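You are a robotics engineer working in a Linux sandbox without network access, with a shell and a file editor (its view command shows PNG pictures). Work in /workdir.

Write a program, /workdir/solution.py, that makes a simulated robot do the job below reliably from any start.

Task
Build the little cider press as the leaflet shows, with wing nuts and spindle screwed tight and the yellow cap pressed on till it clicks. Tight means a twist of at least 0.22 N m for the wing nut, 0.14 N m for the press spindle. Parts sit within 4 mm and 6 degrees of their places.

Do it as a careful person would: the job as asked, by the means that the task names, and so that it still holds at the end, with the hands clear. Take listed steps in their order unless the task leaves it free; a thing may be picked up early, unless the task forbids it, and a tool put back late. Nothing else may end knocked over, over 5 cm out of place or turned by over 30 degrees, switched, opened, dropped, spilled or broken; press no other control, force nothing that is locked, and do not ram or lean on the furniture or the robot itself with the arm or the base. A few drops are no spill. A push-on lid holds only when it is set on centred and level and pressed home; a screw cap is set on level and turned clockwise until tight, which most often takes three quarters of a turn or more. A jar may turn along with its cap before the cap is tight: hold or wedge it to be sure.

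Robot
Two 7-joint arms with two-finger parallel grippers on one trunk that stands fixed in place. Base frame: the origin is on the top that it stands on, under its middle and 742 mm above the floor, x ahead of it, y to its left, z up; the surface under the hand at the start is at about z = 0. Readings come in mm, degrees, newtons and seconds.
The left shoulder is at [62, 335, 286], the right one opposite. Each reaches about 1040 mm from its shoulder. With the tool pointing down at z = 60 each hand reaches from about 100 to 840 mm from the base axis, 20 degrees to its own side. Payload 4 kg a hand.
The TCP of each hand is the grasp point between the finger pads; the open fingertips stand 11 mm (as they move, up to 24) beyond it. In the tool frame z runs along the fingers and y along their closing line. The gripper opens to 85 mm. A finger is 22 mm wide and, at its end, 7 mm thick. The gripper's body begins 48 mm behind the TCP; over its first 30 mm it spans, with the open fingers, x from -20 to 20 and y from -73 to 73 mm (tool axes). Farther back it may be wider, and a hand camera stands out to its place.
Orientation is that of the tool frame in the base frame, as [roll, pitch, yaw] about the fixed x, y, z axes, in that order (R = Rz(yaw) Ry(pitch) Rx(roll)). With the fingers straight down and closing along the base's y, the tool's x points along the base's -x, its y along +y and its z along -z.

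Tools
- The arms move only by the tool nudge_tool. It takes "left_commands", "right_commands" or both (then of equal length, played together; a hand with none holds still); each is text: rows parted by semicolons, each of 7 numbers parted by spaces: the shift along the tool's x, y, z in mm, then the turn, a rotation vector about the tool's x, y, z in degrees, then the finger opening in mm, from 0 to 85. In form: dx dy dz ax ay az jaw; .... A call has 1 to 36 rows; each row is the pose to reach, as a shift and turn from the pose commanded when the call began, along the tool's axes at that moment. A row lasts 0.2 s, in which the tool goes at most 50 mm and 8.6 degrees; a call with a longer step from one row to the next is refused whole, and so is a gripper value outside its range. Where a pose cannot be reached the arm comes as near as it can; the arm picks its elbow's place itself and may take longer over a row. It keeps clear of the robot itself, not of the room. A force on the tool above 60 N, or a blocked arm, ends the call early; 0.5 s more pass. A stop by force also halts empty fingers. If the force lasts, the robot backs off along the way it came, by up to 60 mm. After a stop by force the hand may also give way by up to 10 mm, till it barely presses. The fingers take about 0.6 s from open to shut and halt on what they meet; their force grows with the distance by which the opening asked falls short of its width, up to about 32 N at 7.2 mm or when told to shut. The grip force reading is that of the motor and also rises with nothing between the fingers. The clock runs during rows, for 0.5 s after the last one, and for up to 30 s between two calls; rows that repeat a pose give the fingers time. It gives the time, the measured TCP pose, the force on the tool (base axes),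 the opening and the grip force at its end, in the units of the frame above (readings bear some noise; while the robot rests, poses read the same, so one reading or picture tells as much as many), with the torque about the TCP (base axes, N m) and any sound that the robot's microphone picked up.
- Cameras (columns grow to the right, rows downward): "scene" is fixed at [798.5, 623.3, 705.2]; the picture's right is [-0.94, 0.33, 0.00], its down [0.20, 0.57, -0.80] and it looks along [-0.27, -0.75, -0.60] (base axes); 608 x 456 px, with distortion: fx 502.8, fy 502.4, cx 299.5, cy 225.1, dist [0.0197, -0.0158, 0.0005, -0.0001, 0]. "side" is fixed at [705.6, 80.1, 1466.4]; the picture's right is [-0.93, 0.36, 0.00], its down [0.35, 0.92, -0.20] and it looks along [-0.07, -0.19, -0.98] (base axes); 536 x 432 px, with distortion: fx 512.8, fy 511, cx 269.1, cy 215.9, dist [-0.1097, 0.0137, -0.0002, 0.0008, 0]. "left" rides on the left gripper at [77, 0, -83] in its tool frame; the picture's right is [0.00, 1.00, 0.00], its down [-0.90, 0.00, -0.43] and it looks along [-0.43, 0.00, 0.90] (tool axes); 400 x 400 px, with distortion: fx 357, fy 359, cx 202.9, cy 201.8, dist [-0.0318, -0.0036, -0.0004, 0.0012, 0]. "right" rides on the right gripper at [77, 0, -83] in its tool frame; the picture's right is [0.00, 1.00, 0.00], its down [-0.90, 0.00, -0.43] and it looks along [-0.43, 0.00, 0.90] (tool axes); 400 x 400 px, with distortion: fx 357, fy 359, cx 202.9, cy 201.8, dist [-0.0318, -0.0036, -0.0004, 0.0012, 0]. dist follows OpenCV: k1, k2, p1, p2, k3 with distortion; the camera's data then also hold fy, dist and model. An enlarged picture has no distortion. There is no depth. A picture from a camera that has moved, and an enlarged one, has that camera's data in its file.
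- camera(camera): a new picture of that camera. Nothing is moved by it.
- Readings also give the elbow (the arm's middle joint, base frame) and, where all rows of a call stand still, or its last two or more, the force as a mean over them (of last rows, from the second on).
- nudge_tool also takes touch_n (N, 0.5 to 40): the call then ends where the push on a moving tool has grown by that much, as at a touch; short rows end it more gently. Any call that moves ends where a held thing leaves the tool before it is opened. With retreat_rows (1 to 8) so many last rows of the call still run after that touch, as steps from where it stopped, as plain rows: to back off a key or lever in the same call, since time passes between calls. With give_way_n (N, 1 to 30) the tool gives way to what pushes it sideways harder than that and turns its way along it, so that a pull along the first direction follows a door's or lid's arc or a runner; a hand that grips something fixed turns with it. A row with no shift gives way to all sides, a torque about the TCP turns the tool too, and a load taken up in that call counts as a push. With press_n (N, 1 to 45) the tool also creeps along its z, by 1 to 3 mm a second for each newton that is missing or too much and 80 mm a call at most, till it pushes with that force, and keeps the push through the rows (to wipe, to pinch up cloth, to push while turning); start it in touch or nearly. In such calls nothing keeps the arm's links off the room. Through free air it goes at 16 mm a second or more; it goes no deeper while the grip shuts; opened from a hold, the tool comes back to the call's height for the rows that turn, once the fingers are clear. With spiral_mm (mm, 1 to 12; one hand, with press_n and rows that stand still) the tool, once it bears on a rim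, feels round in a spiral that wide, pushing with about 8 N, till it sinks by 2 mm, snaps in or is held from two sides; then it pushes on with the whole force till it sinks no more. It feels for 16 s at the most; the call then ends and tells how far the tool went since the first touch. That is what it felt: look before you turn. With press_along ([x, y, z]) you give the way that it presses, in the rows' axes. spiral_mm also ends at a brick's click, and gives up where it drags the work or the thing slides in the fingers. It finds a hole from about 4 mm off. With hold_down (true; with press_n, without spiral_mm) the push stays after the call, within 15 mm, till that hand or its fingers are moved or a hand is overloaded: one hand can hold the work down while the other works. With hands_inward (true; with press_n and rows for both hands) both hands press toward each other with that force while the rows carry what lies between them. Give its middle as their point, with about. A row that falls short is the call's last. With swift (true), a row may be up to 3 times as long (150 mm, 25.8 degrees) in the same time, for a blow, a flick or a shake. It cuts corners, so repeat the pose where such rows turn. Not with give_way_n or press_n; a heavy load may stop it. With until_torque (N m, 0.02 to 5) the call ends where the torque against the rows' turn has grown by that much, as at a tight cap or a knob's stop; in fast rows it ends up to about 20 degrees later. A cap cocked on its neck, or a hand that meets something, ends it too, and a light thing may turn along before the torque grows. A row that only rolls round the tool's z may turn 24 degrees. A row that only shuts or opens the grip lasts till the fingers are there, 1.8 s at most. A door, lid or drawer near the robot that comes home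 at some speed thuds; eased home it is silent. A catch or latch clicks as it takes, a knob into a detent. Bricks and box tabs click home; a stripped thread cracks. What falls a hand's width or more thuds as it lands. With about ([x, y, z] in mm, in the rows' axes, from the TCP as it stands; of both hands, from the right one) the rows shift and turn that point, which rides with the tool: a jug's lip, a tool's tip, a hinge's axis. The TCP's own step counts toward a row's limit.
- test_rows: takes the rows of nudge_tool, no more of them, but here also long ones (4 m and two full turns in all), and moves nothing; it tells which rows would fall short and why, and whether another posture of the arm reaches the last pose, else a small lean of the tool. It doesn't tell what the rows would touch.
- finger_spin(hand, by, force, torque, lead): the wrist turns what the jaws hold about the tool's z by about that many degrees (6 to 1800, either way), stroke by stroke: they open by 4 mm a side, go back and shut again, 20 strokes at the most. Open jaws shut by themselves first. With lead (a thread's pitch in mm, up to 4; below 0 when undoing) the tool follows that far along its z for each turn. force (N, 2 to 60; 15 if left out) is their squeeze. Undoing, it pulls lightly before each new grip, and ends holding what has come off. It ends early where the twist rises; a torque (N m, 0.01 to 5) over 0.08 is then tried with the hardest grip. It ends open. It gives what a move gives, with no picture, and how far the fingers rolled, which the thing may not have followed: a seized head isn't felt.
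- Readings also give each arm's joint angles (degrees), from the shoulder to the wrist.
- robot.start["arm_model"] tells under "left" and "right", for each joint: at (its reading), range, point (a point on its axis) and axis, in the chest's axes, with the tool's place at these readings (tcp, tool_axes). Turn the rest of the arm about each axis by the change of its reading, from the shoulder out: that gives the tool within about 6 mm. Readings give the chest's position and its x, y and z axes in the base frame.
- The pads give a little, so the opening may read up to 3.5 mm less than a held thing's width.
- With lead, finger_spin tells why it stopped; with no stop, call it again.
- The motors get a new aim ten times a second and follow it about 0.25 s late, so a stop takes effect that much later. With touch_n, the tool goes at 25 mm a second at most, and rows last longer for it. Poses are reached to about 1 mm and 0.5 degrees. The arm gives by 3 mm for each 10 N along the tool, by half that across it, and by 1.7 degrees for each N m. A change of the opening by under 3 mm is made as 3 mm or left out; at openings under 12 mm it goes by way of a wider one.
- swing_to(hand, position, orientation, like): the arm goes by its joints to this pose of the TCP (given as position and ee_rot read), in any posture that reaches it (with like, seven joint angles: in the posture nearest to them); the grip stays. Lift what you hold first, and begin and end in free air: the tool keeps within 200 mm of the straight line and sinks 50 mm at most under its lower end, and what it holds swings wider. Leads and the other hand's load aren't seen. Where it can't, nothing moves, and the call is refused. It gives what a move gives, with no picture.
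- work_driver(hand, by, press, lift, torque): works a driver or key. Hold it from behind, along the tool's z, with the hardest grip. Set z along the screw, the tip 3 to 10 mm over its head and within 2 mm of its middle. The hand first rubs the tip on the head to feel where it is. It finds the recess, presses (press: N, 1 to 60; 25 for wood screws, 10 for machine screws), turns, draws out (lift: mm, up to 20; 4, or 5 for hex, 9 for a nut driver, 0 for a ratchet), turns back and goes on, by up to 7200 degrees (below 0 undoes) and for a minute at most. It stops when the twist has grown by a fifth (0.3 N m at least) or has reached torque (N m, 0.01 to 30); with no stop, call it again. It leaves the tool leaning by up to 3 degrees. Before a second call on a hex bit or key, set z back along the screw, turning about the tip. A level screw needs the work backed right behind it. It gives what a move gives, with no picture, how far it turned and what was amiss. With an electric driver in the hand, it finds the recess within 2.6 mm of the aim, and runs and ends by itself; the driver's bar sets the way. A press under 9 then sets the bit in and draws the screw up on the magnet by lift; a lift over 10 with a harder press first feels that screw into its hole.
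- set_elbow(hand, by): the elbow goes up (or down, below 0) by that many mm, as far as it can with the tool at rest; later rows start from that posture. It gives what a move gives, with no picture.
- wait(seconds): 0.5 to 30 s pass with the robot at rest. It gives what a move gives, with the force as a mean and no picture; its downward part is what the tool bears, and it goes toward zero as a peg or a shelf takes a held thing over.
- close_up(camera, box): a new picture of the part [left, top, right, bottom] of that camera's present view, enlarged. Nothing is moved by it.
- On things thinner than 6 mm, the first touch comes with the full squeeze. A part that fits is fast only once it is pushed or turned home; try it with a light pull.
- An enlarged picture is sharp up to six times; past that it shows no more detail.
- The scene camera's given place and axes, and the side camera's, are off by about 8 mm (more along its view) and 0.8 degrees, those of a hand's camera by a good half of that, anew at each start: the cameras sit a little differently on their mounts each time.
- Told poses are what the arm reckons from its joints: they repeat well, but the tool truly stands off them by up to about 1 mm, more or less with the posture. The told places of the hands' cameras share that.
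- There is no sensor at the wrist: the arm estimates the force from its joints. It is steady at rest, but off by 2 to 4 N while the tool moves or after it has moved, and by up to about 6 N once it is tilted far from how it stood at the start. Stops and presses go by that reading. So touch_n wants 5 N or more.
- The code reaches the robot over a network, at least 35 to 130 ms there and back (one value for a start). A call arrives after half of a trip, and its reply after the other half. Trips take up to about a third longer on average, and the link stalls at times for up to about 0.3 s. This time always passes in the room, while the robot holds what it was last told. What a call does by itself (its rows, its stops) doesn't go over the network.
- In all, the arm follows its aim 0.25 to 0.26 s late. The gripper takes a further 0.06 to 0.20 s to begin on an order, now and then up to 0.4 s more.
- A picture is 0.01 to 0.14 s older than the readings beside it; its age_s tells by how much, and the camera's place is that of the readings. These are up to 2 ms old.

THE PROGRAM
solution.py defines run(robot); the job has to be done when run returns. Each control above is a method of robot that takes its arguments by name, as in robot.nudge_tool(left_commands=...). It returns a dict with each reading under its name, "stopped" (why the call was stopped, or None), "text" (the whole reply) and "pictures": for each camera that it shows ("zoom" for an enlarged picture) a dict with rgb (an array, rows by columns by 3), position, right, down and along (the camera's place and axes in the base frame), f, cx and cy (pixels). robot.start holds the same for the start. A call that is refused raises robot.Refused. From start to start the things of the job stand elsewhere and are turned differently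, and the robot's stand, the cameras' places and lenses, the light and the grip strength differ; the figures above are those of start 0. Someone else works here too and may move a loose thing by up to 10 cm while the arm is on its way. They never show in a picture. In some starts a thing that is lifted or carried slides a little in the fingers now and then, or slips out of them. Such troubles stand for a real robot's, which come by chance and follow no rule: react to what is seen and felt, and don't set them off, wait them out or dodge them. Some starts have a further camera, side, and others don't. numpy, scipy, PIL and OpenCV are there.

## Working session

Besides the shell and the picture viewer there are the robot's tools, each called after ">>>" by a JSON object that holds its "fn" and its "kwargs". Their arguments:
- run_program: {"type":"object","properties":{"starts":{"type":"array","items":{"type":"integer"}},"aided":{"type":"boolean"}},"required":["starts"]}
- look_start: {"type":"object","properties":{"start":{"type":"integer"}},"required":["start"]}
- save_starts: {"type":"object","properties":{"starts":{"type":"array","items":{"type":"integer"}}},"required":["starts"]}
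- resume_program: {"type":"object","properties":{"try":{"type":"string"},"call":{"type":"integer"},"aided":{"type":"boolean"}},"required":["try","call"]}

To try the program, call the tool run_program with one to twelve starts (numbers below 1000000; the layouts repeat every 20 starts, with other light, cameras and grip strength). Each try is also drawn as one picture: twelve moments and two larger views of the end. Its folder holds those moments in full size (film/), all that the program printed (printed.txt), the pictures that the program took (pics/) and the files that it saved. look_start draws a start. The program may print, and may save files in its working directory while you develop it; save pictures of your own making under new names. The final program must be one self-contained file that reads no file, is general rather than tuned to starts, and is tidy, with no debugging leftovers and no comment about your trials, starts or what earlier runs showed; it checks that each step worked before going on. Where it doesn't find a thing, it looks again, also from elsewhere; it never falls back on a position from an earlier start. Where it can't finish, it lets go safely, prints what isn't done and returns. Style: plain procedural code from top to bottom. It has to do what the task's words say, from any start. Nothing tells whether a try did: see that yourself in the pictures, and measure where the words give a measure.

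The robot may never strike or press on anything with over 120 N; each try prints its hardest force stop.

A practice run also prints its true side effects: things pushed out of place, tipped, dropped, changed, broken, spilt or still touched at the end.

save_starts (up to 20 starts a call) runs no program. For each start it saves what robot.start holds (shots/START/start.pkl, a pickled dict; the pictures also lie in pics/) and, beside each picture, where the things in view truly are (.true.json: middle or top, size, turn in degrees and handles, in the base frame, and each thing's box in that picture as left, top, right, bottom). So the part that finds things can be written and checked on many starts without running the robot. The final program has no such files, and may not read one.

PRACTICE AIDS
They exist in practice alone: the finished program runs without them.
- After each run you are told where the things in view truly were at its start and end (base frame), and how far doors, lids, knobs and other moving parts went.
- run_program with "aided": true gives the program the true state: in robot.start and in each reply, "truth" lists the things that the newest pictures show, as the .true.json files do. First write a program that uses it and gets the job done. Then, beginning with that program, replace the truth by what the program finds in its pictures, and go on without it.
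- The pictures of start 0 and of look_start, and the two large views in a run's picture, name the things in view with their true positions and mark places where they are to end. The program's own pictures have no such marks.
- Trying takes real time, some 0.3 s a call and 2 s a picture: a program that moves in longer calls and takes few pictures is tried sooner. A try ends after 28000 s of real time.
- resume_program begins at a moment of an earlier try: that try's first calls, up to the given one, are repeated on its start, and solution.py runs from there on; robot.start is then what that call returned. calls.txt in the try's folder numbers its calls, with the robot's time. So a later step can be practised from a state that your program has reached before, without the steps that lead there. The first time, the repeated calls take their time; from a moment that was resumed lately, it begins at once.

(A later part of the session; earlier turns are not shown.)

```bash
cd /workdir && cat src/10_head.py src/30_vision.py src/50_find.py
```

```text
"""Builds the little cider press in the leaflet's order.

Poses are 4 x 4 matrices in the base frame, in mm. Parts are found by matching the edges of their
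shapes in the hand cameras' pictures; those cameras are first calibrated on the press's own floor.
The press's frame has x through the posts and y pointing away from the robot.
"""
import contextlib
import functools
import itertools

import cv2
import numpy as np
from scipy.optimize import least_squares
from scipy.spatial import ConvexHull
from scipy.spatial.distance import cdist
from scipy.spatial.transform import Rotation

inv = np.linalg.inv
norm = np.linalg.norm

HANDS = ("left", "right")
SHOULDER = {"left": np.array([62.0, 335.0, 286.0]), "right": np.array([62.0, -335.0, 286.0])}
PARK = {"left": (440.0, 490.0, 335.0), "right": (440.0, -490.0, 335.0)}
UPPER_ARM, FOREARM, HAND_LENGTH, REACH, STEEPEST_LEAN = 421.0, 314.0, 310.0, 722.0, 57.0
BARRED = 1000
MOST_SEARCHES = 36

# Heights above the table, and radii about the press's axis.
BOARD, FLOOR, SHOULDERS, BEAM_TOP, POST_TOP, LEAFLET_TOP = 12.0, 58.0, 170.0, 190.0, 204.0, 285.0
STAVE_RADIUS, POST_RADIUS, HOOP_RADIUS = 60.0, 108.0, 65.0

# The parts in the leaflet's order: how many there are, the height of the underside when it is home, how far
# above that the part first meets the press (mouth), and how far down it must be before it is let go (rest).
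PARTS = {name: dict(zip(("count", "home", "mouth", "rest"), values)) for name, values in {
    "stave": (10, 38, 20, 16),
    "hoop": (1, 123.3, 20, 15),
    "plate": (1, FLOOR, 89, 4),
    "block": (1, 72, 44, 4),
    "beam": (1, SHOULDERS, 34, 4),
    "nut": (2, BEAM_TOP, 14, 11.5),
    "spindle": (1, 134.5, 55.5, 14),
    "handle": (1, 206, 24, 4),
    "cap": (1, 220.2, 10, 6),
}.items()}

# Where the fingers can pinch a part, the best way first: the yaw across the pinch, the width, the opening to come
# with, the fingertips' height, and the faces that the pads meet (half their length, 0 if round; bottom; top).
PINCHES = {name: [dict(zip(("yaw", "width", "opening", "hold", "length", "low", "high"), way)) for way in ways] for name, ways in {
    "stave": [(90, 30, 46, 93, 4, 3, 102), (0, 12, 28, 93, 13, 3, 102)],
    "hoop": [(0, 15, 40, 11, 8, 0, 23)],
    "plate": [(0, 16, 44, 36, 0, 14, 54)],
    "block": [(0, 40, 64, 34, 34, 0, 53), (90, 68, 84, 34, 20, 0, 53)],
    "beam": [(0, 34, 60, 3, 128, 0, 20)],
    "nut": [(0, 20, 44, 2.5, 1, 0, 12), (90, 43, 60, 9, 1.5, 10, 21), (69, 42, 58, 1, 2, 13, 22), (111, 42, 58, 1, 2, 13, 22)],
    "spindle": [(0, 32, 58, 59.5, 0, 55.5, 71.5)],
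    "handle": [(0, 24, 50, 2.5, 16, 0, 14)],
    "cap": [(0, 22, 48, 2, 0, 0, 14)],
}.items()}
REVERSIBLE = ("stave", "beam", "handle")

# The tilts and spins at which the smaller parts come to rest. On its side, a nut leans on one of its wings.
RESTS = {"nut": ((0, 0), (90, 0), (90, 35), (90, 69), (90, 111), (90, 145), (180, 0)), "cap": ((0, 0), (90, 0), (180, 0)),
         "stave": ((0, 0), (90, 0), (90, 90))}

# For screwing: the thread's lead; the twist in N m that ends the fast strokes; when it is tight, as counts of last
# readings with their mean; and the width, opening and fingertips' height of the pinch while it is loose and once it
# is seated. The pads may slip on the spindle's round head, so it is tightened by its square.
THREADS = {
    "nut": {"lead": 1.5, "alarm": 0.35, "limits": ((1, 0.7), (2, 0.48)),
            "loose": (20, 62, 2.5), "seated": (20, 62, 2.5)},
    "spindle": {"lead": 1.75, "alarm": 0.28, "limits": ((1, 0.65), (2, 0.42), (5, 0.3)),
                "loose": (32, 46, 59.5), "seated": (12, 34, 74.5)},
}

state = {}


class Failure(Exception):
    """A step cannot be done."""


class Trouble(Failure):
    """A step did not work, and may be tried again."""


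# ---------------------------------------------------------------- poses

def pose(x=0.0, y=0.0, z=0.0, yaw=0.0, pitch=0.0, roll=0.0):
    angles = np.radians([yaw, pitch, roll])
    (cy, cp, cr), (sy, sp, sr) = np.cos(angles), np.sin(angles)
    return np.array([[cy * cp, cy * sp * sr - sy * cr, cy * sp * cr + sy * sr, x],
                     [sy * cp, sy * sp * sr + cy * cr, sy * sp * cr - cy * sr, y],
                     [-sp, cp * sr, cp * cr, z],
                     [0, 0, 0, 1]])


def twist(six):
    """The pose given by a shift and a rotation vector in degrees."""
    matrix = np.eye(4)
    matrix[:3, :3] = cv2.Rodrigues(np.radians(six[3:]))[0]
    matrix[:3, 3] = six[:3]
    return matrix


def six_of(matrix):
    return np.r_[matrix[:3, 3], Rotation.from_matrix(matrix[:3, :3]).as_rotvec(degrees=True)]


def yaw_of(matrix):
    return np.degrees(np.arctan2(-matrix[0, 1], matrix[1, 1]))


def tilt_of(matrix):
    return np.degrees(np.arccos(np.clip(matrix[2, 2], -1, 1)))


def wrapped(angle, period=360.0):
    return (angle + period / 2) % period - period / 2


def moved(matrix, points):
    return points @ matrix[:3, :3].T + matrix[:3, 3]


def raised(matrix, height):
    return pose(z=height) @ matrix


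def gap(a, b):
    """The level distance between two poses."""
    return norm(a[:2, 3] - b[:2, 3])


def downward(x, y, z, yaw):
    """A tool pose with the fingers straight down and the camera on the side that yaw points to."""
    return pose(x, y, z, yaw, roll=180)


def heading(tool):
    return wrapped(yaw_of(tool) + 180)
# ---------------------------------------------------------------- pictures

def project(view, points):
    local = (points - view["pose"][:3, 3]) @ view["pose"][:3, :3]
    return view["f"] * local[..., :2] / np.maximum(local[..., 2:], 1) + view["centre"]


def in_picture(view, pixels):
    return np.all((pixels > 3) & (pixels < np.array(view["image"].shape[1::-1]) - 4), axis=-1)


def sample(image, pixels):
    pixels = pixels.astype(np.float32)
    return cv2.remap(image, pixels[..., 0], pixels[..., 1], cv2.INTER_LINEAR, borderMode=cv2.BORDER_REPLICATE)


def make_view(picture):
    camera = np.eye(4)
    camera[:3, :3] = Rotation.from_matrix(np.array([picture["right"], picture["down"], picture["along"]]).T).as_matrix()
    camera[:3, 3] = picture["position"]
    image = 60 * np.log(cv2.GaussianBlur(picture["rgb"].astype(np.float32), (0, 0), 0.8) + 40)
    return {"pose": camera, "f": picture["f"], "centre": np.array([picture["cx"], picture["cy"]]),
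            "rgb": picture["rgb"], "image": image, "fingers": [], "slant": 1.1}


def edge_field(image, blur):
    """Two channels per pixel, the cosine and sine of twice the edge's normal angle; 0 where there is no edge."""
    gx, gy = (cv2.Sobel(image, -1, dx, 1 - dx, scale=0.125) for dx in (1, 0))
    energy = np.sum(gx * gx + gy * gy, axis=2)
    field = np.dstack([np.sum(gx * gx - gy * gy, axis=2), np.sum(2 * gx * gy, axis=2)])
    nearby = cv2.GaussianBlur(energy, (0, 0), 2.5)
    return cv2.GaussianBlur(field / (0.5 * energy + 0.5 * nearby + 3.0)[..., None], (0, 0), blur)


def picture_edges(view, place, edges):
    """Pixels and unit normals of edge points; place may be a stack of poses."""
    turn = np.swapaxes(place[..., :3, :3], -1, -2)
    points = edges[:, :3] @ turn + place[..., None, :3, 3]
    pixels = project(view, points)
    along = project(view, points + 0.1 * edges[:, 3:6] @ turn) - pixels
    return pixels, along[..., ::-1] * [-1, 1] / (norm(along, axis=-1, keepdims=True) + 1e-9)


def agreement(view, places, edges, blur=0.8):
    """How well edges lie on the picture's edges at each of the places: near 1 if they do, near 0 if not."""
    if len(edges) == 0:
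        return np.zeros((len(places), 1))
    if ("field", blur) not in view:
        view["field", blur] = edge_field(view["image"], blur)
    pixels, normals = picture_edges(view, places, edges)
    field, nx, ny = sample(view["field", blur], pixels), normals[..., 0], normals[..., 1]
    return (field[..., 0] * (nx * nx - ny * ny) + field[..., 1] * 2 * nx * ny) * in_picture(view, pixels)


def match_quality(views, thing, place, others=()):
    """How well the views show a thing at a place, weighted to the direction in which they show it worst."""
    merit, weight = 0.0, 1e-6
    for view in views:
        edges = visible_edges(thing, place, view, others)
        values, normals = agreement(view, place[None], edges)[0], picture_edges(view, place, edges)[1]
        if len(edges):
            shares = (normals @ circle(1, 0, sides=12)[:6, :2].T) ** 2
            merit += 0.4 * values.sum() + 0.6 * len(edges) * np.min(values @ shares / (shares.sum(axis=0) + 1))
        weight += max(len(edges), 0.4 * len(visible_edges(thing, place, view)) if others else 0)
    return merit / max(weight, 25)


def mottling(views, thing, place, others):
    """How much the colour varies inside a thing's outline."""
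    points = moved(place, thing["middle"] + np.vstack([(thing["points"] - thing["middle"]) * share for share in (0.2, 0.6)]))
    spreads = []
    for view in views:
        pixels = project(view, points)
        pixels = pixels[in_picture(view, pixels) & ~hidden(points, view["pose"][:3, 3], view["fingers"] + others)]
        if len(pixels) > 10:
            colours = sample(view["image"], pixels[None])[0]
            spreads.append(norm(colours - np.median(colours, axis=0), axis=1).mean())
    return np.median(spreads or [0])


def edge_matches(view, thing, place, reach, others=()):
    """For each visible edge point, the nearest strong picture edge within reach mm."""
    edges = visible_edges(thing, place, view, others)
    if len(edges) == 0:
        return np.zeros((0, 3)), np.zeros((0, 2)), np.zeros((0, 2)), np.zeros(0)
    pixels, normals = picture_edges(view, place, edges)
    scale = view["f"] / norm(moved(place, edges[:, :3]) - view["pose"][:3, 3], axis=1)
    span = max(2.0, reach * scale.mean())
    steps = np.arange(-np.ceil(span) - 1, np.ceil(span) + 1.01, 0.5)
    grid = pixels[:, None] + normals[:, None] * steps[:, None]
    profile = np.mean([sample(view["image"], grid + k * (normals[:, ::-1] * [1, -1])[:, None]) for k in range(-2, 3)], axis=0)
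    slope = norm(profile[:, 2:] - profile[:, :-2], axis=2)
    before, here, after, steps = slope[:, :-2], slope[:, 1:-1], slope[:, 2:], steps[2:-2]
    merit = np.sqrt(here) * (here >= np.maximum(before, after)) * np.exp(-(steps / span) ** 2)
    best = np.arange(len(edges)), merit.argmax(axis=1)
    offset = steps[best[1]] + 0.25 * (after[best] - before[best]) / (2 * here[best] - before[best] - after[best] + 1e-6)
    good = (merit[best] > 0) & (here[best] > 1.0)
    weight = np.minimum(here[best] / 4, 1) / scale
    return edges[good, :3], (pixels + normals * offset[:, None])[good], normals[good], weight[good]


def misfit(view, place, matches):
    """About the distances in mm between edge points and the picture edges matched to them."""
    points, pixels, normals, weight = matches
    return np.sum((project(view, moved(place, points)) - pixels) * normals, axis=1) * weight


def fit(views, thing, place, freedom, reaches=(2.5, 1.5, 1.0, 0.7), others=(), pivot=None):
    """Refines a pose. freedom is how far it may be off along and about the axes of the pivot, a pose that by default
    is level and at the thing's middle. A solid thing may also look a little larger or smaller than its shape."""
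    pivot = pose(*moved(place, thing["middle"])) if pivot is None else pivot
    rest, change = inv(pivot) @ place, np.zeros(7)

    def placed(values, swell=0.012 * bool(thing["solids"])):
        size = np.diag([1 + swell * values[6]] * 3 + [1])
        size[:3, 3] = -swell * values[6] * thing["middle"]
        return pivot @ twist(values[:6] * freedom) @ rest @ size

    for reach in reaches:
        matches = [edge_matches(view, thing, placed(change), reach, others) for view in views]
        for _ in range(4):
            errors = np.array([np.concatenate([[]] + [misfit(view, nearby, found) for view, found in zip(views, matches)])
                               for nearby in map(placed, change + np.r_[np.zeros((1, 7)), 0.001 * np.eye(7)])])
            slopes = (errors[1:] - errors[0]) / 0.001
            weights = 1 / (1 + (errors[0] / (0.25 * reach)) ** 2) / 0.6 ** 2
            change -= np.linalg.solve(slopes * weights @ slopes.T + np.eye(7), slopes * weights @ errors[0] + change)
    return placed(change, 0), match_quality(views, thing, placed(change), others)


def best_fit(views, thing, starts, freedom, **options):
    return max((fit(views, thing, start, freedom, **options) for start in starts), key=lambda found: found[1], default=(None, 0))


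def hidden_cells(grid, eye, things):
    coarse = grid[1::3, 1::3]
    behind = hidden(coarse.reshape(-1, 3), eye, things).reshape(coarse.shape[:2])
    return cv2.resize(behind.astype(np.uint8), grid.shape[1::-1], interpolation=cv2.INTER_NEAREST_EXACT) > 0


def level_field(views, grid, others):
    """How clearly the views show an edge at each point of a level grid, for 12 directions; up to about 200."""
    total, count = np.zeros(grid.shape[:2] + (2,), np.float32), np.full(grid.shape[:2], 0.4, np.float32)
    for view in views:
        pixels, eye = project(view, grid), view["pose"][:3, 3]
        shown = in_picture(view, pixels) & (norm(grid[..., :2] - eye[:2], axis=2) < view["slant"] * (eye[2] - grid[..., 2]))
        if shown.any():
            cell = norm(grid[0, 1] - grid[0, 0]) * view["f"] / norm(grid[shown].mean(axis=0) - eye)
            shown &= ~hidden_cells(grid, eye, view["fingers"])
            image = cv2.GaussianBlur(view["image"], (0, 0), 0.4 * cell) if cell > 1.5 else view["image"]
            total += edge_field(sample(image, pixels), 0.7) * (shown & ~hidden_cells(grid, eye, others))[..., None]
            count += shown
    return np.moveaxis(total @ circle(-200, 0, sides=12)[:, :2].T.astype(np.float32), 2, 0) / count


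def sweep(views, thing, turns, area, spans, step, rise=0.0, most=1, others=(), apart=None):
    """The poses at which a thing's outlines from above show best. turns lists pairs of a pose about the area's
    origin and yaws to add to it; each is tried within the spans along the area's x and y, and up to rise higher."""
    layer = step * (2 if rise else 1)
    outlines = [top_edges(thing, base) for base, _ in turns]
    points = np.vstack([group for groups in outlines for group in groups])
    margin, low = int(norm(points[:, :2], axis=1).max() / step) + 2, points[:, 2].min()
    levels, rows, columns = int(rise / layer) + 1, 2 * int(spans[1] / step) + 1, 2 * int(spans[0] / step) + 1
    xs, ys = (step * (np.arange(cells + 2 * margin) - cells // 2 - margin) for cells in (columns, rows))
    needed = np.unique(np.unique(np.round((points[:, 2] - low) / layer)).astype(int)[:, None] + np.arange(levels))
    volume = np.zeros((needed[-1] + 1, 12, len(ys), len(xs)), np.int16)
    for k in needed:
        volume[k] = level_field(views, moved(area, np.dstack(np.broadcast_arrays(xs[None], ys[:, None], low + k * layer))), others)
    best, choice, tried = np.full((levels, rows, columns), -999, np.float32), np.zeros((levels, rows, columns), int), []
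< truncated lines 309-374 >
...ort(picture["rgb"], lens, np.array(picture.get("dist", [0] * 5), float))))
            view["slant"] = 4
            for place in sweep([view], thing, upright_turns(thing, 0, 3), pose(450), (450, 450), 3, most=4):
                ring = project(view, moved(place, np.vstack([circle(radius, FLOOR) for radius in (25, 45, 78)])))
                red = sample(redness(view["rgb"]).astype(np.float32), ring[None]).mean()
                guesses.append((match_quality([view], thing, place) + 0.5 * red, place))
    guesses = [place for _, place in sorted(guesses, key=lambda guess: -guess[0])]
    return guesses[:3] + [pose(450, y) for y in (0, -200, 200)]


def sight_press(hand, guess):
    """The press's pose from a look at the guessed place, or None."""
    travel(hand, viewpoint(hand, guess[:3, 3] + [0, 0, FLOOR], azimuth(hand, guess), 370, 15), 85)
    views, thing = [look(hand)], SHAPES["sockets"]
    starts = sweep(views, thing, upright_turns(thing, 0, 1.5), pose(*guess[:2, 3]), (150, 150), 1.5, most=2)
    place, quality = best_fit(views, thing, starts, (5, 5, 4, 0.5, 0.5, 4), reaches=(4, 3, 2))
    return pose(*place[:2, 3], 0, yaw_of(place) + 180 * (place[:2, 1] @ place[:2, 3] < 0)) if quality > 0.3 else None


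def calibrate(hand):
    """Fits the camera's mount and the press's pose, as this arm reckons it, to views of the floor's stripes."""
    arm, views, stripes = state[hand], [], SHAPES["stripes"]
    press = arm["press"]
    floor, middle = press[:3, 3] + [0, 0, FLOOR], azimuth(hand, press)
    for turn, side in ((-90, 1), (-30, -1), (30, 1), (90, -1)):
        travel(hand, downward(*press[:2, 3], 262, middle + turn) @ pose(y=55 * side), 85)
        views.append(look(hand, floor, 75))
    glide(hand, downward(*press[:2, 3], 262, middle + 90))
    for turn in (90, 30, -30, -90):
        glide(hand, downward(*press[:2, 3], 170, middle + turn))
        views.append(look(hand, floor, 65))
    lift(hand, 90)
    spread = np.array([4, 4, 4, 0.5, 0.5, 0.5, 20, 20, 10])

    def placed(values):
        values = values * spread
        return arm["told mount"] @ twist(values[:6]), press @ pose(values[6], values[7], 0, values[8])

    def errors(values):
        mount, place = placed(values)
        return np.concatenate([misfit(dict(view, pose=view["tool"] @ mount), place, found) / 0.3
                               for view, found in zip(views, matches)] + [values])

    matches = []
    for view in views:
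        rough = sweep([view], SHAPES["sockets"], [(pose(z=-18), np.arange(-3, 3.1, 1))], press, (22, 22), 1.2, 36)[0]
        matches.append(edge_matches(view, stripes, fit([view], stripes, rough, (2, 2, 5, 0.5, 0.5, 1), (1.2, 0.8))[0], 0.6))
    values = np.zeros(9)
    for _ in range(3):
        values = least_squares(errors, values, loss="soft_l1").x
        mount, place = placed(values)
        for view in views:
            view["pose"] = view["tool"] @ mount
        matches = [edge_matches(view, stripes, place, 0.7) for view in views]
    if match_quality(views, stripes, place) < 0.5:
        return False
    arm.update(mount=mount, press=place)
    return True


def find_press():
    for hand in HANDS:
        park(hand)
    for guess in press_guesses():
        with contextlib.suppress(Trouble):
            first = use(nearest_hand(guess))
            second = other_hand(first)
            state[first]["press"] = sight_press(first, guess)
            if state[first]["press"] is not None:
                state.update(built=[("base", np.eye(4))],
                             shunned=[("table", np.eye(4))] + [("leaflet's space", pose(x)) for x in (-250, 250)])
                if calibrate(first):
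                    state[second]["press"] = state[first]["press"]
                    if calibrate(use(second)) or calibrate(second):
                        return
        state.update(built=[], shunned=[])
    raise Failure("the press's base was not found")


# ---------------------------------------------------------------- finding the parts

def stand_under(name, place):
    """What holds such a part upright on the board, as a list of things."""
    return [(SHAPES[name + "'s stand"], place)] if name + "'s stand" in SHAPES and tilt_of(place) < 8 else []


def is_possible(name, place):
    """Whether a part could lie so: resting on something, and not inside anything."""
    things = fixed_things("left") + loose_parts() + (state["stands"] if tilt_of(place) > 8 else [])
    room = clearance(body_of(name), place, things)
    core = min(distance_from(thing, moved(inv(at), middle_of(name, place)[None])) for thing, at in things)
    return room > -6.5 and core > 2 and (room < 6 or lowest(name, place) < 35)


def settled(name, place):
    """The place made exactly level and set on the board if it is nearly so, or else just clear of what is under it."""
    if name in REVERSIBLE and tilt_of(place) > 90:
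        place = upended(name, place)
    if tilt_of(place) < 4:
        x, y, z = middle_of(name, place) - SHAPES[name]["middle"]
        place = pose(x, y, BOARD if abs(z - BOARD) < 3.5 else z, yaw_of(place))
    return raised(place, np.clip(-clearance(body_of(name), place, fixed_things("left")), 0, 3))


def judged(views, name, start, freedom):
    """A part's pose refined from a start, and how sure it is. A lying stave has a plain face, unlike the racks' slats."""
    thing, others = SHAPES[name], standing("left") + loose_parts() + (stand_under(name, start) or state["stands"])
    place, quality = fit(views, thing, start, freedom, (3, 2, 1.2), others)
    if name == "stave" and tilt_of(place) > 8:
        quality -= 0.02 * max(0, mottling(views, thing, place, others) - 10)
    return place, quality * (quality > 0.15 and is_possible(name, place))


def variants(name, place, tipped):
    """Poses that look much like this one from above: spun about the part's own axis, or perhaps tipped or rolled about its top."""
    thing, place = SHAPES[name], upended(name, place) if name in REVERSIBLE and tilt_of(place) > 90 else place
    if name in THREADS:
        level = pose(*middle_of(name, place), yaw_of(place)) @ pose(*-thing["middle"]) if tilt_of(place) < 12 else place
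        return [place] + [level @ pose(yaw=yaw) for yaw in range(0, thing["period"], 15)]
    if name == "stave" and tipped and tilt_of(place) < 25:
        top, angles = pose(z=thing["height"]), range(-12, 13, 4)
        return [place @ top @ pose(pitch=pitch, roll=roll) @ inv(top) for pitch in angles for roll in angles]
    if name == "stave" and tipped:
        top = pose(14 * place[2, 0])
        return [place @ top @ pose(yaw=spin) @ inv(top) for spin in range(-24, 25, 8)]
    return [place]


def clearest(views, name, starts, tipped, count):
    """Up to count different poses of a part, refined from starts, with how sure each is; the surest first."""
    freedom, found = (3, 3, 3, 6, 6, 6) if tipped else (3, 3, 0.1, 0.1, 0.1, 6), []
    for place, quality in sorted((judged(views, name, start, freedom) for start in starts), key=lambda fitted: -fitted[1]):
        if len(found) < count + 2 and all(norm(middle_of(name, place) - middle_of(name, other)) > 20 for other, _ in found):
            tries = [judged(views, name, start, freedom) for start in variants(name, place, tipped)]
            found.append(max(tries + [(place, quality)], key=lambda fitted: fitted[1]))
    return sorted(found, key=lambda fitted: -fitted[1])[:count]


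def spot(views, name, area, spans, heights=None, count=1, guesses=()):
    """Up to count places in an area where views show such a part, the clearest first: upright on the board,
    or else turned any way, with its lowest point at or between some heights."""
    thing, others, starts = SHAPES[name], standing("left") + loose_parts(), list(guesses)
    step = 2.5 if name == "beam" else np.clip(thing["radius"] / 16, 1.5, 2.5 if heights else 1.5)
    if not heights or name in RESTS:
        turns = resting_turns(name, heights) if heights else upright_turns(thing, BOARD, step)
        starts += sweep(views, thing, turns, area, spans, step, 0, 150 if count > 2 else 80, others, 6.5)
    if heights and name not in ("nut", "cap"):
        turns = any_turns(name, min(heights), step)
        starts += sweep(views, thing, turns, area, spans, step, np.ptp(heights) + 10, 150, others)
    found = clearest(views, name, starts, bool(heights), count)
    return [place for place, quality in found if quality > max(0.22 if heights else 0.17, 0.5 * found[0][1])]


def find_leaflet(side):
    """Keeps the hands out of all the space behind one side of the press, or just off the leaflet if it shows clearly."""
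    area, thing = state["left"]["press"] @ pose(170 * side, -220), SHAPES["leaflet"]
    state["shunned"] = [(name, place) for name, place in state["shunned"] if place[0, 3] * side >= 0]
    views = look_around(use(nearest_hand(area)), area[:3, 3] + [0, 0, 60], 270, 4)
    starts = sweep(views, thing, [(np.eye(4), np.arange(-40, 41))], area, (240, 140), 6, most=20, apart=30)
    place, quality = best_fit(views, thing, starts, (8, 8, 2, 1, 1, 2), reaches=(12, 8, 6, 4, 3))
    if quality > 0.45:
        state["shunned"] = [("table", np.eye(4)), ("leaflet", inv(state["left"]["press"]) @ place)]


def survey():
    """Looks over the board on both sides of the press, and then closer at the parts of which there are several.
    The leaflet stands behind the side that is free of staves."""
    press, views = state["left"]["press"], []
    stations = [press @ pose(along, 60, BOARD) for along in (-340, -120, 120, 340)]
    for hand in sorted(HANDS, key=is_parked):
        for station in (station for station in stations if nearest_hand(station) == hand):
            for turn in (-30, 30):
                tool = viewpoint(hand, station[:3, 3], azimuth(hand, station) + turn, 430, 15)
                if strain(hand, tool) < BARRED:
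                    views += look_from(hand, tool)
    for name in sorted(PARTS, key=lambda name: (PARTS[name]["count"], -SHAPES[name]["radius"])):
        count = PARTS[name]["count"]
        places = spot(views, name, press @ pose(y=60), (480, 210), count=count)
        if count > 1 and places:
            group = np.mean([middle_of(name, place) for place in places if gap(place, places[0]) < 200], axis=0)
            close = look_around(nearest_hand(pose(*group)), group + [0, 0, SHAPES[name]["height"] / 4], 135, 3 + count // 4, 6)
            places = spot(close, name, pose(*group[:2]), (150, 150), count=count, guesses=places) or places
        state["found"][name] = sorted((settled(name, place) for place in places), key=lambda place: gap(place, press))
        for place, other in itertools.combinations_with_replacement(state["found"][name], 2):
            state["stands"] += stand_under(name, pose(*(other - place)[:3, 3] / 2) @ place) * int(gap(place, other) < 55)
    if state["found"]["stave"]:
        find_leaflet(-np.sign(sum((inv(press) @ place)[0, 3] for place in state["found"]["stave"])))


def pin_down(hand, name, guess):
    """The pose of a part, turned any way, from close views of where it seems to be; or None.
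    On the press, whose own edges may pass for it, it has to show more clearly."""
    thing, starts = SHAPES[name], [guess]
    views = look_around(hand, middle_of(name, guess), thing["radius"] + 15, 3, 6)
    step = np.clip(thing["radius"] / 16, 1.0, 2.5)
    if views and thing["radius"] < 60:
        turns = any_turns(name, lowest(name, guess) - 6, step)
        starts += sweep(views, thing, turns, pose(*middle_of(name, guess)[:2]), (12, 12), step, 12, 30, standing(hand))
    place, quality = clearest(views, name, starts, True, 1)[0]
    return settled(name, place) if quality > (0.56 if lowest(name, place) > 22 else 0.45) else None


def search(name, point, rejected):
    """Looks round a point for a missing part: upright on the board, lying low, or on the press.
    Tells whether it found one, which then comes first among those found."""
    hand, area, press = nearest_hand(pose(*point)), pose(*point[:2]), state["left"]["press"]
    tops = {round(moved(place, part["corners"])[:, 2].max()) for thing, place in standing(hand) for part in thing["solids"]}
    stages = [(area, (140, 140), None), (area, (140, 140), [0, BOARD, 27])]
    stages += [(press, (135, 100), [top for top in tops if top > 30])] * int(gap(area, press) < 150)
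    views = look_around(hand, np.r_[point[:2], 25 * len(stages) - 25], 175, 4, 6)
    state["searches"] += 1
    for area, spans, heights in stages:
        if area is press and PARTS[name]["home"] > 100:
            views = look_around(hand, moved(press, np.array([0, 0, BEAM_TOP])), 175, 4, 6)
        for guess in spot(views, name, area, spans, heights, 2 if heights else 1) if views else ():
            if all(norm(middle_of(name, guess) - middle) > 8 for middle in rejected):
                place = pin_down(hand, name, guess)
                if place is not None:
                    state["found"][name].insert(0, place)
                    return True
                rejected.append(middle_of(name, guess))
    return False


def whereabouts(name):
    """The next place to try for a part, or None. One that has gone astray is searched for outwards from its trail,
    and all over the table once no other of its kind is left."""
    press, trail, places = state["left"]["press"], state["trail"], state["found"][name]
    if missing(name) and (trail is not None or not places):
        points = [moved(press, np.array([x, y, 0])) for x in range(-400, 401, 200) for y in (-200, -20, 150)]
        points.sort(key=lambda point: gap(pose(*point), press if trail is None else pose(*trail)))
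        points, rejected = [trail] * (trail is not None) + points, []
        for point in points[:5] if places else points:
            if state["searches"] >= MOST_SEARCHES or search(name, point, rejected):
                break
    state["trail"] = None
    return places.pop(0) if places else None


def inspect(hand, name, guess):
    """The exact pose of a part from a close look at where it should be, or None."""
    thing, middle, lying = SHAPES[name], middle_of(name, guess), tilt_of(guess) > 1
    views, area = [look(hand, middle, thing["radius"] + 12)], pose(*middle[:2])
    yaws = np.arange(-30, 31, 5) if thing["period"] or lying else [0]
    starts = [guess] + sweep(views, thing, [(inv(area) @ guess, yaws)], area, (14, 14), 0.7, most=2)
    freedom = (2, 2, 1.5, 1, 1, 3) if lying else (3, 3, 0.1, 0.1, 0.1, 4 * bool(thing["period"]))
    others = standing(hand) + loose_parts() + stand_under(name, guess)
    place, quality = best_fit(views, thing, starts, freedom, others=others)
    if name in THREADS and not lying:
        place, quality = best_fit(views, thing, variants(name, place, False), freedom, others=others)
        place = place @ pose(yaw=wrapped(yaw_of(inv(guess) @ place), thing["period"]) - yaw_of(inv(guess) @ place))
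    return place if quality > 0.45 else None
```

```bash
cd /workdir && cat src/60_handle.py
```

```text
# ---------------------------------------------------------------- choosing a grip
# A grip is the tool's pose in the part's frame. Goals are pairs of a cost and a pose in the press's frame.

def skew_of(pinch):
    """How far the faces that the two pads meet stand to either side of the closing line."""
    return pinch["width"] / 2 * np.tan(np.radians(wrapped(pinch["yaw"], 90)))


def contact(pinch, grip):
    """How long a stretch of the pinched faces the pads meet."""
    x, z = np.mgrid[-10:11, 0:24].reshape(2, -1)
    pad = moved(grip, np.c_[x, 0 * x, fingertips(pinch["width"]) - z])
    pad = pad[(pad[:, 2] >= pinch["low"]) & (pad[:, 2] <= pinch["high"])]
    across = pad @ np.cross(grip[:3, 1], [0, 0, 1])
    faces = [pad[np.abs(across - side * skew_of(pinch)) <= max(pinch["length"], 1)] for side in (-1, 1)]
    return min(norm(np.ptp(face, axis=0)) if len(face) else 0.0 for face in faces)


def grips_of(name, place):
    """The ways to pinch a part that lies at a place: their costs, pinches and grips. A skew pinch goes right to the ground."""
    ground, slope = lowest(name, place), np.degrees(np.arctan2(place[2, 1], place[2, 0]))
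    for rank, pinch in enumerate(PINCHES[name]):
        tip, skew = fingertips(pinch["width"]), skew_of(pinch) != 0
        corners = np.array([[x, y * (pinch["opening"] / 2 + 7), tip] for x in (-11, 11) for y in (-1, 1)])
        if pinch["length"] == 0 or name == "hoop":
            yaws = (slope if tilt_of(place) > 2 else 0) + np.arange(0, 360, 30)
        else:
            yaws = (pinch["yaw"], pinch["yaw"] + 180)
        shifts = {"beam": [(x, 0) for x in (0, -40, 40, -75, 75, -110, 110)], "hoop": [(0, -HOOP_RADIUS), (0, HOOP_RADIUS)]}
        for yaw, lean in itertools.product(yaws, (-90, 90) if skew else range(-176, 177, 8)):
            turn = downward(0, 0, pinch["hold"] + 5 + 11 * abs(np.sin(np.radians(lean))), yaw)
            if tilt_of(place @ turn @ pose(pitch=lean)) < 180 - (10 if skew else STEEPEST_LEAN) or abs((place @ turn)[2, 1]) > 0.6:
                continue
            for (x, y), up in itertools.product(shifts.get(name, [(0, 0)]), (0, -4, -8, -14, -22, -44, 6, 13.5)):
                tool = place @ turn @ pose(x, y, -up, pitch=lean) @ pose(z=5 - tip)
                depth = ground - moved(tool, corners)[:, 2].min()
                grip = inv(place) @ raised(tool, depth + 0.3 if skew else max(0.0, depth + 1.8))
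                cost = (12 if name == "nut" else 6) * rank + abs(x) / 8 + 3 * bool(up) + abs(up) / 3
                stretch = contact(pinch, grip)
                if stretch >= 4:
                    yield cost + 2 * max(0, 8 - stretch), pinch, grip


def crowding(room, tools, things, overlap=0):
    """A cost for coming near things with the hand at some poses; it is BARRED to overlap them by more than so much."""
    free = min(clearance(room, tool, things) for tool in tools)
    return max(0.0, 8 - free) / 2 + 5 * max(0.0, -free) + BARRED * (free < -overlap)


def best_goal(hand, name, pinch, grip, goals, limit=BARRED):
    """The cost and the pose of the goal that suits a grip best, of those that cost less than the limit."""
    part, press, options, best = PARTS[name], state[hand]["press"], [], None
    for cost, goal in goals:
        tool = press @ goal @ grip
        cost += strain(hand, tool)
        if cost < limit:
            camera_outside = tool[:2, 0] @ (tool - press)[:2, 3] > 0
            options.append((cost + strain(hand, raised(tool, part["mouth"] + 15)) / 1.01 + 1.5 * camera_outside, press @ goal))
    for cost, goal in sorted(options, key=lambda option: option[0]):
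        if cost < min(limit, 0.9 * BARRED):
            room, tool = hand_shape(pinch["width"], pinch["width"] + 9), raised(goal @ grip, part["rest"] - 1)
            cost += crowding(room, [tool], fixed_things(hand)) + crowding(room, [tool], loose_parts())
            cost += BARRED * (clearance(body_of(name), raised(goal, part["rest"]), loose_parts()) < 2)
            limit, best = (cost, goal) if cost < limit else (limit, best)
    return limit, best


def stand_off(name, pinch, grip):
    """How far back along its axis the tool must be for the fingertips to be clear of the part."""
    points = moved(inv(grip), SHAPES[name]["points"])
    return fingertips(pinch["width"]) - points[np.abs(points[:, 0]) < 25, 2].min() + 8


def plan(name, guess, goals, failed=(), overlap=0):
    """The hand, the part's pose, the pinch and the grip that suit both its place and a goal, unlike the tool poses
    that keep failing. The hand may brush past other loose parts by the overlap."""
    options, best, limit = [], None, 0.9 * BARRED
    for place in [guess, upended(name, guess)] if name in REVERSIBLE and tilt_of(guess) > 30 else [guess]:
        for cost, pinch, grip in grips_of(name, place):
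            tool = place @ grip
            cost += 12 * max(0, sum(np.abs(six_of(inv(tool) @ other)).max() < 7 for other in failed) - 1)
            options += [(cost + strain(hand, tool) + 2 * is_parked(hand), hand, place, pinch, grip) for hand in HANDS]
    for cost, hand, place, pinch, grip in sorted(options, key=lambda option: option[0]):
        if cost >= limit:
            break
        tool = place @ grip
        way = [tool @ pose(z=-back) for back in np.linspace(0, stand_off(name, pinch, grip) + 35, 3)]
        grazing = (tool @ state[hand]["mount"])[2, 2] > -0.5
        cost += max(strain(hand, way[-1]), strain(hand, raised(tool, 60))) / 1.01
        cost += 3 * (grazing or is_screened(hand, tool, middle_of(name, place), standing(hand) + loose_parts()))
        cost += best_goal(hand, name, pinch, grip, goals, limit - cost)[0] if cost < limit else 0
        for extra, opening in ((0, pinch["opening"]), (4, pinch["width"] + 9)):
            room = hand_shape(pinch["width"], opening)
            if cost + extra < limit - 0.5 and clearance(room, tool, [(body_of(name), place)]) > -0.5:
                extra += (crowding(room, way, fixed_things(hand)) + crowding(room, way, loose_parts(), overlap)
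                          + crowding(room, [tool], state["stands"], 15))
                if cost + extra < limit - 0.5:
                    limit, best = cost + extra, (hand, place, dict(pinch, opening=opening), grip)
    return best


def resting_goals(name, near):
    """Free places on the board for a part to be gripped anew: upright if it can be, else as nearly so as it can.
    A squat part that is let go on the edge of its underside falls upright."""
    press, thing, things = state["left"]["press"], SHAPES[name], standing("left") + loose_parts() + state["stands"]
    taken = moved(inv(press), np.r_[points_of(things), [moved(at, other["middle"]) for other, at in things]])[:, :2]
    spots, goals = np.mgrid[-380:381:20, -70:131:20].reshape(2, -1).T, []
    costs = (norm(spots - middle_of(name, inv(press) @ near)[:2], axis=1) / 50 + np.abs(spots[:, 1] - 50) / 30
             - np.minimum(cdist(spots, taken).min(axis=1), 80) / 6)
    costs[hidden(moved(press, np.insert(spots, 2, BOARD + 2, axis=1)), np.array([0, 0, 1e6]), things)] = np.inf
    spins = range(0, 360, thing["period"] // 2 or 30)
    tilts = (90,) if name in ("stave", "block", "spindle") else (38, 90)
    turns = [np.eye(4), pose(pitch=180)] + [pose(pitch=tilt) @ pose(yaw=spin) for tilt in tilts for spin in spins]
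    while len(goals) < 70 * len(turns) and costs.min() < np.inf:
        spot, cost = spots[costs.argmin()], costs.min() + 15
        costs[norm(spots - spot, axis=1) < 70] = np.inf
        nearby = taken[norm(taken - spot, axis=1) < thing["radius"] + 12]
        for yaw, turn in itertools.product(range(0, 360, 30), turns):
            goal = pose(*spot, 0, yaw) @ turn @ pose(*-thing["middle"])
            goal = raised(goal, BOARD - lowest(name, goal))
            if cdist(moved(goal, thing["points"][::4])[:, :2], nearby).min(initial=99) > 12:
                goals.append((cost + tilt_of(goal), goal))
    return goals


# ---------------------------------------------------------------- taking and placing

def holds(hand, width):
    return -4 < state[hand]["width"] - width < 3


def let_go(hand, opening, distance):
    """Opens the fingers and draws them back along the tool."""
    state[hand]["load"] = None
    set_jaw(hand, opening)
    glide(hand, state[hand]["aim"] @ pose(z=-distance), step=25)


def overhang(point):
    """How far outside the board's rim a point lies."""
    point = moved(inv(state["left"]["press"]), point)
    return np.maximum(point - RIM.max(axis=0), RIM.min(axis=0) - point)[:2].max()


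def within_bounds(point, way):
    """As much of a way as a point can go without getting far out from the board, where the table may end."""
    limit = max(34, overhang(point))
    return way * max(share for share in np.linspace(0, 1, 41) if overhang(point + share * way) <= limit)


def drag(name, place):
    """Draws a part that lies low towards free room with the shut fingertips on its top. Tells whether a hand could get there."""
    points, press = moved(place, body_of(name)["points"]), state["left"]["press"]
    tall = np.r_[points_of(fixed_things("left") + loose_parts() + state["stands"]), moved(press, outline(RIM, 5)[:, :3])]
    tall = tall[tall[:, 2] > points[:, 2].min() + 4, :2]
    top = points[points[:, 2] > points[:, 2].max() - 2]
    top = top[norm(top - top.mean(axis=0), axis=1).argmin()] if name == "hoop" else top.mean(axis=0)

    def merit(way):
        room = sum(min(50, cdist((points + share * way)[::3, :2], tall).min()) for share in (0.2, 0.5, 1))
        return room - abs(moved(inv(press), top + way)[1] - 50) / 4 - abs(way @ place[:3, 0]) * (name in ("beam", "handle"))

    way, options = max((within_bounds(middle_of(name, place), way) for way in circle(40, 0, sides=12)), key=merit), []
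    for hand, yaw, pitch, roll in itertools.product(HANDS, range(0, 360, 30), (0, -18, 18, -36, 36), (0, -25, 25)):
        tool = downward(*top, yaw) @ pose(pitch=pitch, roll=roll) @ pose(z=-fingertips(0))
        ends = (tool, pose(*way) @ tool, raised(tool, 45))
        cost = max(strain(hand, end) for end in ends)
        if cost < BARRED and lowest(name, place) < FLOOR + 5:
            options.append((cost + crowding(hand_shape(0, 4), ends, fixed_things(hand) + loose_parts()), hand, tool))
    cost, hand, tool = min(options, key=lambda option: option[0], default=(BARRED, None, None))
    if cost < BARRED:
        state["trail"] = top + way
        travel(use(hand), raised(tool, 45), 0)
        if not feel(hand, raised(tool, -8), 6):
            start = state[hand]["aim"]
            send(hand, between(start, pose(*way) @ start, 2), press_n=6, press_along=(-tool[2, :3]).tolist())
        lift(hand, 45)
    return cost < BARRED


def fetch(name, guess, goals, failed):
    """Lifts the part that lies at about the guessed place. Gives the hand that holds it. The hand wants to see
    the part between its fingers first, unless a search has just shown that it is there all the same."""
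    for overlap in (0, 4):
        way = plan(name, guess, goals, failed, overlap) or plan(name, guess, resting_goals(name, guess), failed, overlap)
        if way:
            break
    else:
        if state["found"][name] or not drag(name, guess):
            state["found"][name].append(guess)
        raise Trouble(f"the {name} lies where the fingers cannot get at it")
    hand, guess, pinch, grip = way
    arm, back, wary = state[use(hand)], stand_off(name, pinch, grip), all(gap(guess @ grip, tool) > 25 for tool in failed)
    failed.append(guess @ grip)
    state["trail"] = middle_of(name, guess)
    travel(hand, guess @ grip @ pose(z=-back - 35), pinch["opening"])
    place = inspect(hand, name, guess)
    if place is None and wary:
        raise Trouble(f"the {name} is not where it was seen")
    place = guess if place is None else place
    if np.abs(six_of(inv(guess) @ place)).max() > 6:
        state["found"][name].insert(0, place)
        state["trail"] = None
        raise Trouble(f"the {name} has shifted")
    if tilt_of(guess) > 1:
        place = raised(place, lowest(name, guess) - lowest(name, place))
    glide(hand, place @ grip @ pose(z=-back))
    feel(hand, place @ grip)
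    seen = inspect(hand, name, place)
    if seen is None or gap(seen, place) > 3.5:
        seen = None if wary else place
    if seen is not None and norm((arm["pose"] - place @ grip)[:3, 3]) < 4:
        set_jaw(hand, 0)
    if arm["jaw"] > 0 or not holds(hand, pinch["width"]):
        let_go(hand, pinch["opening"], back + 20)
        raise Trouble(f"the {name} was not gripped")
    centred = inv(grip)
    centred[[0, 2], 3] = (inv(arm["pose"]) @ seen)[[0, 2], 3]
    arm.update(load=name, pinch=pinch, grip=inv(centred), source=seen)
    state["trail"] = None
    lift(hand, 18 + max([7] + [stand["height"] for stand, _ in stand_under(name, seen)]))
    return hand


def measure_hold(hand):
    """Finds from a picture how the part lies in the fingers now: as before, or slid down and swung, or else
    shifted any way between the pads. Gives the view."""
    arm, name = state[hand], state[hand]["load"]
    thing = SHAPES[name]
    view = look(hand, middle_of(name, held_pose(hand)), thing["radius"] + 12)
    check_load(hand)
    tool, others = view["tool"], standing(hand)
    expected = tool @ inv(arm["grip"])
    pads = tool @ pose(z=fingertips(arm["width"]) - 6) @ pose(pitch=np.degrees(np.arctan2(-tool[2, 0], -tool[2, 2])))
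    edges = visible_edges(thing, expected, view, others)
    spin = bool(thing["period"]) or abs(expected[:3, 2] @ pads[:3, 2]) < 0.9
    place, quality = fit([view], thing, expected, (0.7, 0.7, 1.5, 0.7, 1, 0.7 * spin), others=others, pivot=pads)
    for aside, yaws, margin in (([0], [0], 0.1), (range(-8, 9, 2), (-6, 0, 6) if spin else [0], 0.18)):
        changes = itertools.product(aside, [0], range(-5, 15), yaws, range(-24, 25, 2))
        slides = pads @ np.array([pose(*change) for change in changes]) @ inv(pads) @ expected
        ranks = np.argsort(-agreement(view, slides, edges[::1 + len(edges) // 120], 2.0).mean(axis=1))
        freedom = (0.5 + max(aside) / 6, 0.7, 3, 1.5, 4, 2 * spin)
        slid, merit = best_fit([view], thing, slides[ranks[:25:6]], freedom, others=others, pivot=pads)
        if merit > quality + margin:
            place, quality = slid, merit
    if quality < 0.4 or not holds(hand, arm["pinch"]["width"]):
        raise Trouble(f"the {name} lies askew in the fingers")
    arm["grip"] = inv(place) @ tool
    return view


def tip_target(hand, point):
    """The aim that brings the middle of the held part's underside to a point, without turning the tool."""
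    arm = state[hand]
    target = arm["aim"].copy()
    target[:3, 3] = point + (arm["pose"] - held_pose(hand))[:3, 3]
    return target


def goal_error(hand, view, goal):
    """How far a view shows the goal to be off, going by the floor's stripes under a stave and by the spindle under the cap."""
    name, press = state[hand]["load"], state[hand]["press"]
    thing, place = (SHAPES["stripes"], press) if name == "stave" else (SHAPES["spindle"], press @ dict(state["built"])["spindle"])
    others = [(other, at) for other, at in standing(hand) if other is not thing] + [(SHAPES[name], held_pose(hand))]
    seen, quality = fit([view], thing, place, (1, 1, 0, 0, 0, 0.1), (1.2, 0.8), others)
    return (seen @ inv(place) @ goal - goal)[:3, 3] * (quality > 0.6)


def lower(hand, goal):
    """Lowers the held part into its place, as far as the fingers can follow it."""
    arm, name = state[hand], state[hand]["load"]
    part, width, hover = PARTS[name], arm["pinch"]["width"], PARTS[name]["mouth"] + 13
    room = hand_shape(width, width + 9)
    travel(hand, raised(goal @ arm["grip"], hover + 2))
    for x, y in ((0, 0), (0, 0), (0, 0.8), (0, -0.8), (1.2, 0), (-1.2, 0), (0, 1.6), (0, -1.6), (2.4, 0), (-2.4, 0)):
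        for _ in range(3):
            view = measure_hold(hand)
            turn = six_of(inv(goal) @ held_pose(hand))[3:]
            depth = next((depth for depth in np.arange(-3, part["mouth"], 0.5)
                          if clearance(room, raised(goal @ arm["grip"], depth), standing(hand)) > 1.2), BARRED)
            if depth > part["rest"] + 1 or strain(hand, goal @ arm["grip"]) >= BARRED:
                raise Trouble(f"the {name} cannot be set in as it lies in the fingers")
            if norm(turn) > 0.8:
                glide(hand, raised(goal @ arm["grip"], hover))
            if norm(turn) < 3:
                break
        point = moved(pose(*goal[:3, 3], heading(arm["pose"])), np.array([x, y, 0]))
        point += goal_error(hand, view, goal) if name in ("stave", "cap") else 0
        glide(hand, tip_target(hand, point + [0, 0, hover - 2]))
        feel(hand, tip_target(hand, point + [0, 0, depth]), 7)
        height = held_pose(hand)[2, 3] - goal[2, 3]
        if height < max(part["rest"], depth + 1):
            return
        lift(hand, hover - height)
        if height > part["mouth"] + 6:
            break
    raise Trouble(f"the {name} does not go in")


def insert(hand, goal):
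    """Sets the held part in and lets it go. One that slips out right over its place may have fallen into it."""
    arm, name = state[hand], state[hand]["load"]
    try:
        lower(hand, goal)
    except Trouble as trouble:
        if arm["load"] or norm((state["trail"] - middle_of(name, goal))[:2]) > 15:
            raise
        print(f"Looking whether it fell into its place: {trouble}.")
    state["trail"] = middle_of(name, goal)
    let_go(hand, arm["pinch"]["width"] + 9, stand_off(name, arm["pinch"], arm["grip"]) + 32)


def resting_place(hand, goals):
    """Where to set the held part down, if possible so that the next grip can take it to a goal or turn it farther up."""
    arm, name = state[hand], state[hand]["load"]
    rests, places = resting_goals(name, held_pose(hand)), []
    while len(places) < 10:
        place = best_goal(hand, name, arm["pinch"], arm["grip"], rests)[1]
        if place is None:
            break
        if not goals or plan(name, place, goals + [rest for rest in rests if tilt_of(rest[1]) < tilt_of(place) - 45]):
            return place
        places.append(place)
        tried = inv(arm["press"]) @ place
        rests = [(cost + 3 * (gap(rest, tried) < 60), rest) for cost, rest in rests if not np.allclose(rest, tried)]
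    return (places + [arm["source"]])[0]


def set_down(hand, goals=()):
    """Sets a part that is still held down on the board, or else on what is under it."""
    arm, name = state[hand], state[hand]["load"]
    if name:
        with contextlib.suppress(Trouble):
            travel(hand, raised(resting_place(hand, goals) @ arm["grip"], 30))
    if arm["load"]:
        feel(hand, raised(arm["aim"], -15 - lowest(name, held_pose(hand))), 6)
        state["trail"] = middle_of(name, held_pose(hand))
        let_go(hand, arm["pinch"]["opening"], stand_off(name, arm["pinch"], arm["grip"]) + 20)


def locate(views, hand, name, goal, low, high):
    """The pose of a part that has been let go between two heights above its goal, or None."""
    thing, others, starts = SHAPES[name], standing(hand), []
    for yaw in np.arange(0, thing["period"], 4) if name in ("nut", "spindle") else [0]:
        stack = np.array([raised(goal, z) @ pose(yaw=yaw) for z in np.arange(low, high + 0.1, 0.7)])
        scores = sum(agreement(view, stack, visible_edges(thing, stack[0], view, others), 1.5).mean(axis=1) for view in views)
        starts += [(scores[k], stack[k]) for k in np.argsort(-scores)[:2]]
    starts = [start for _, start in sorted(starts, key=lambda start: -start[0])[:6]] + [goal]
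    loose = 1.5 if name in ("hoop", "plate", "block") else 0.4
    place, quality = best_fit(views, thing, starts, (loose, loose, 2, 1, 1, 3 * bool(thing["period"])), others=others)
    return place if quality > 0.45 else None
```

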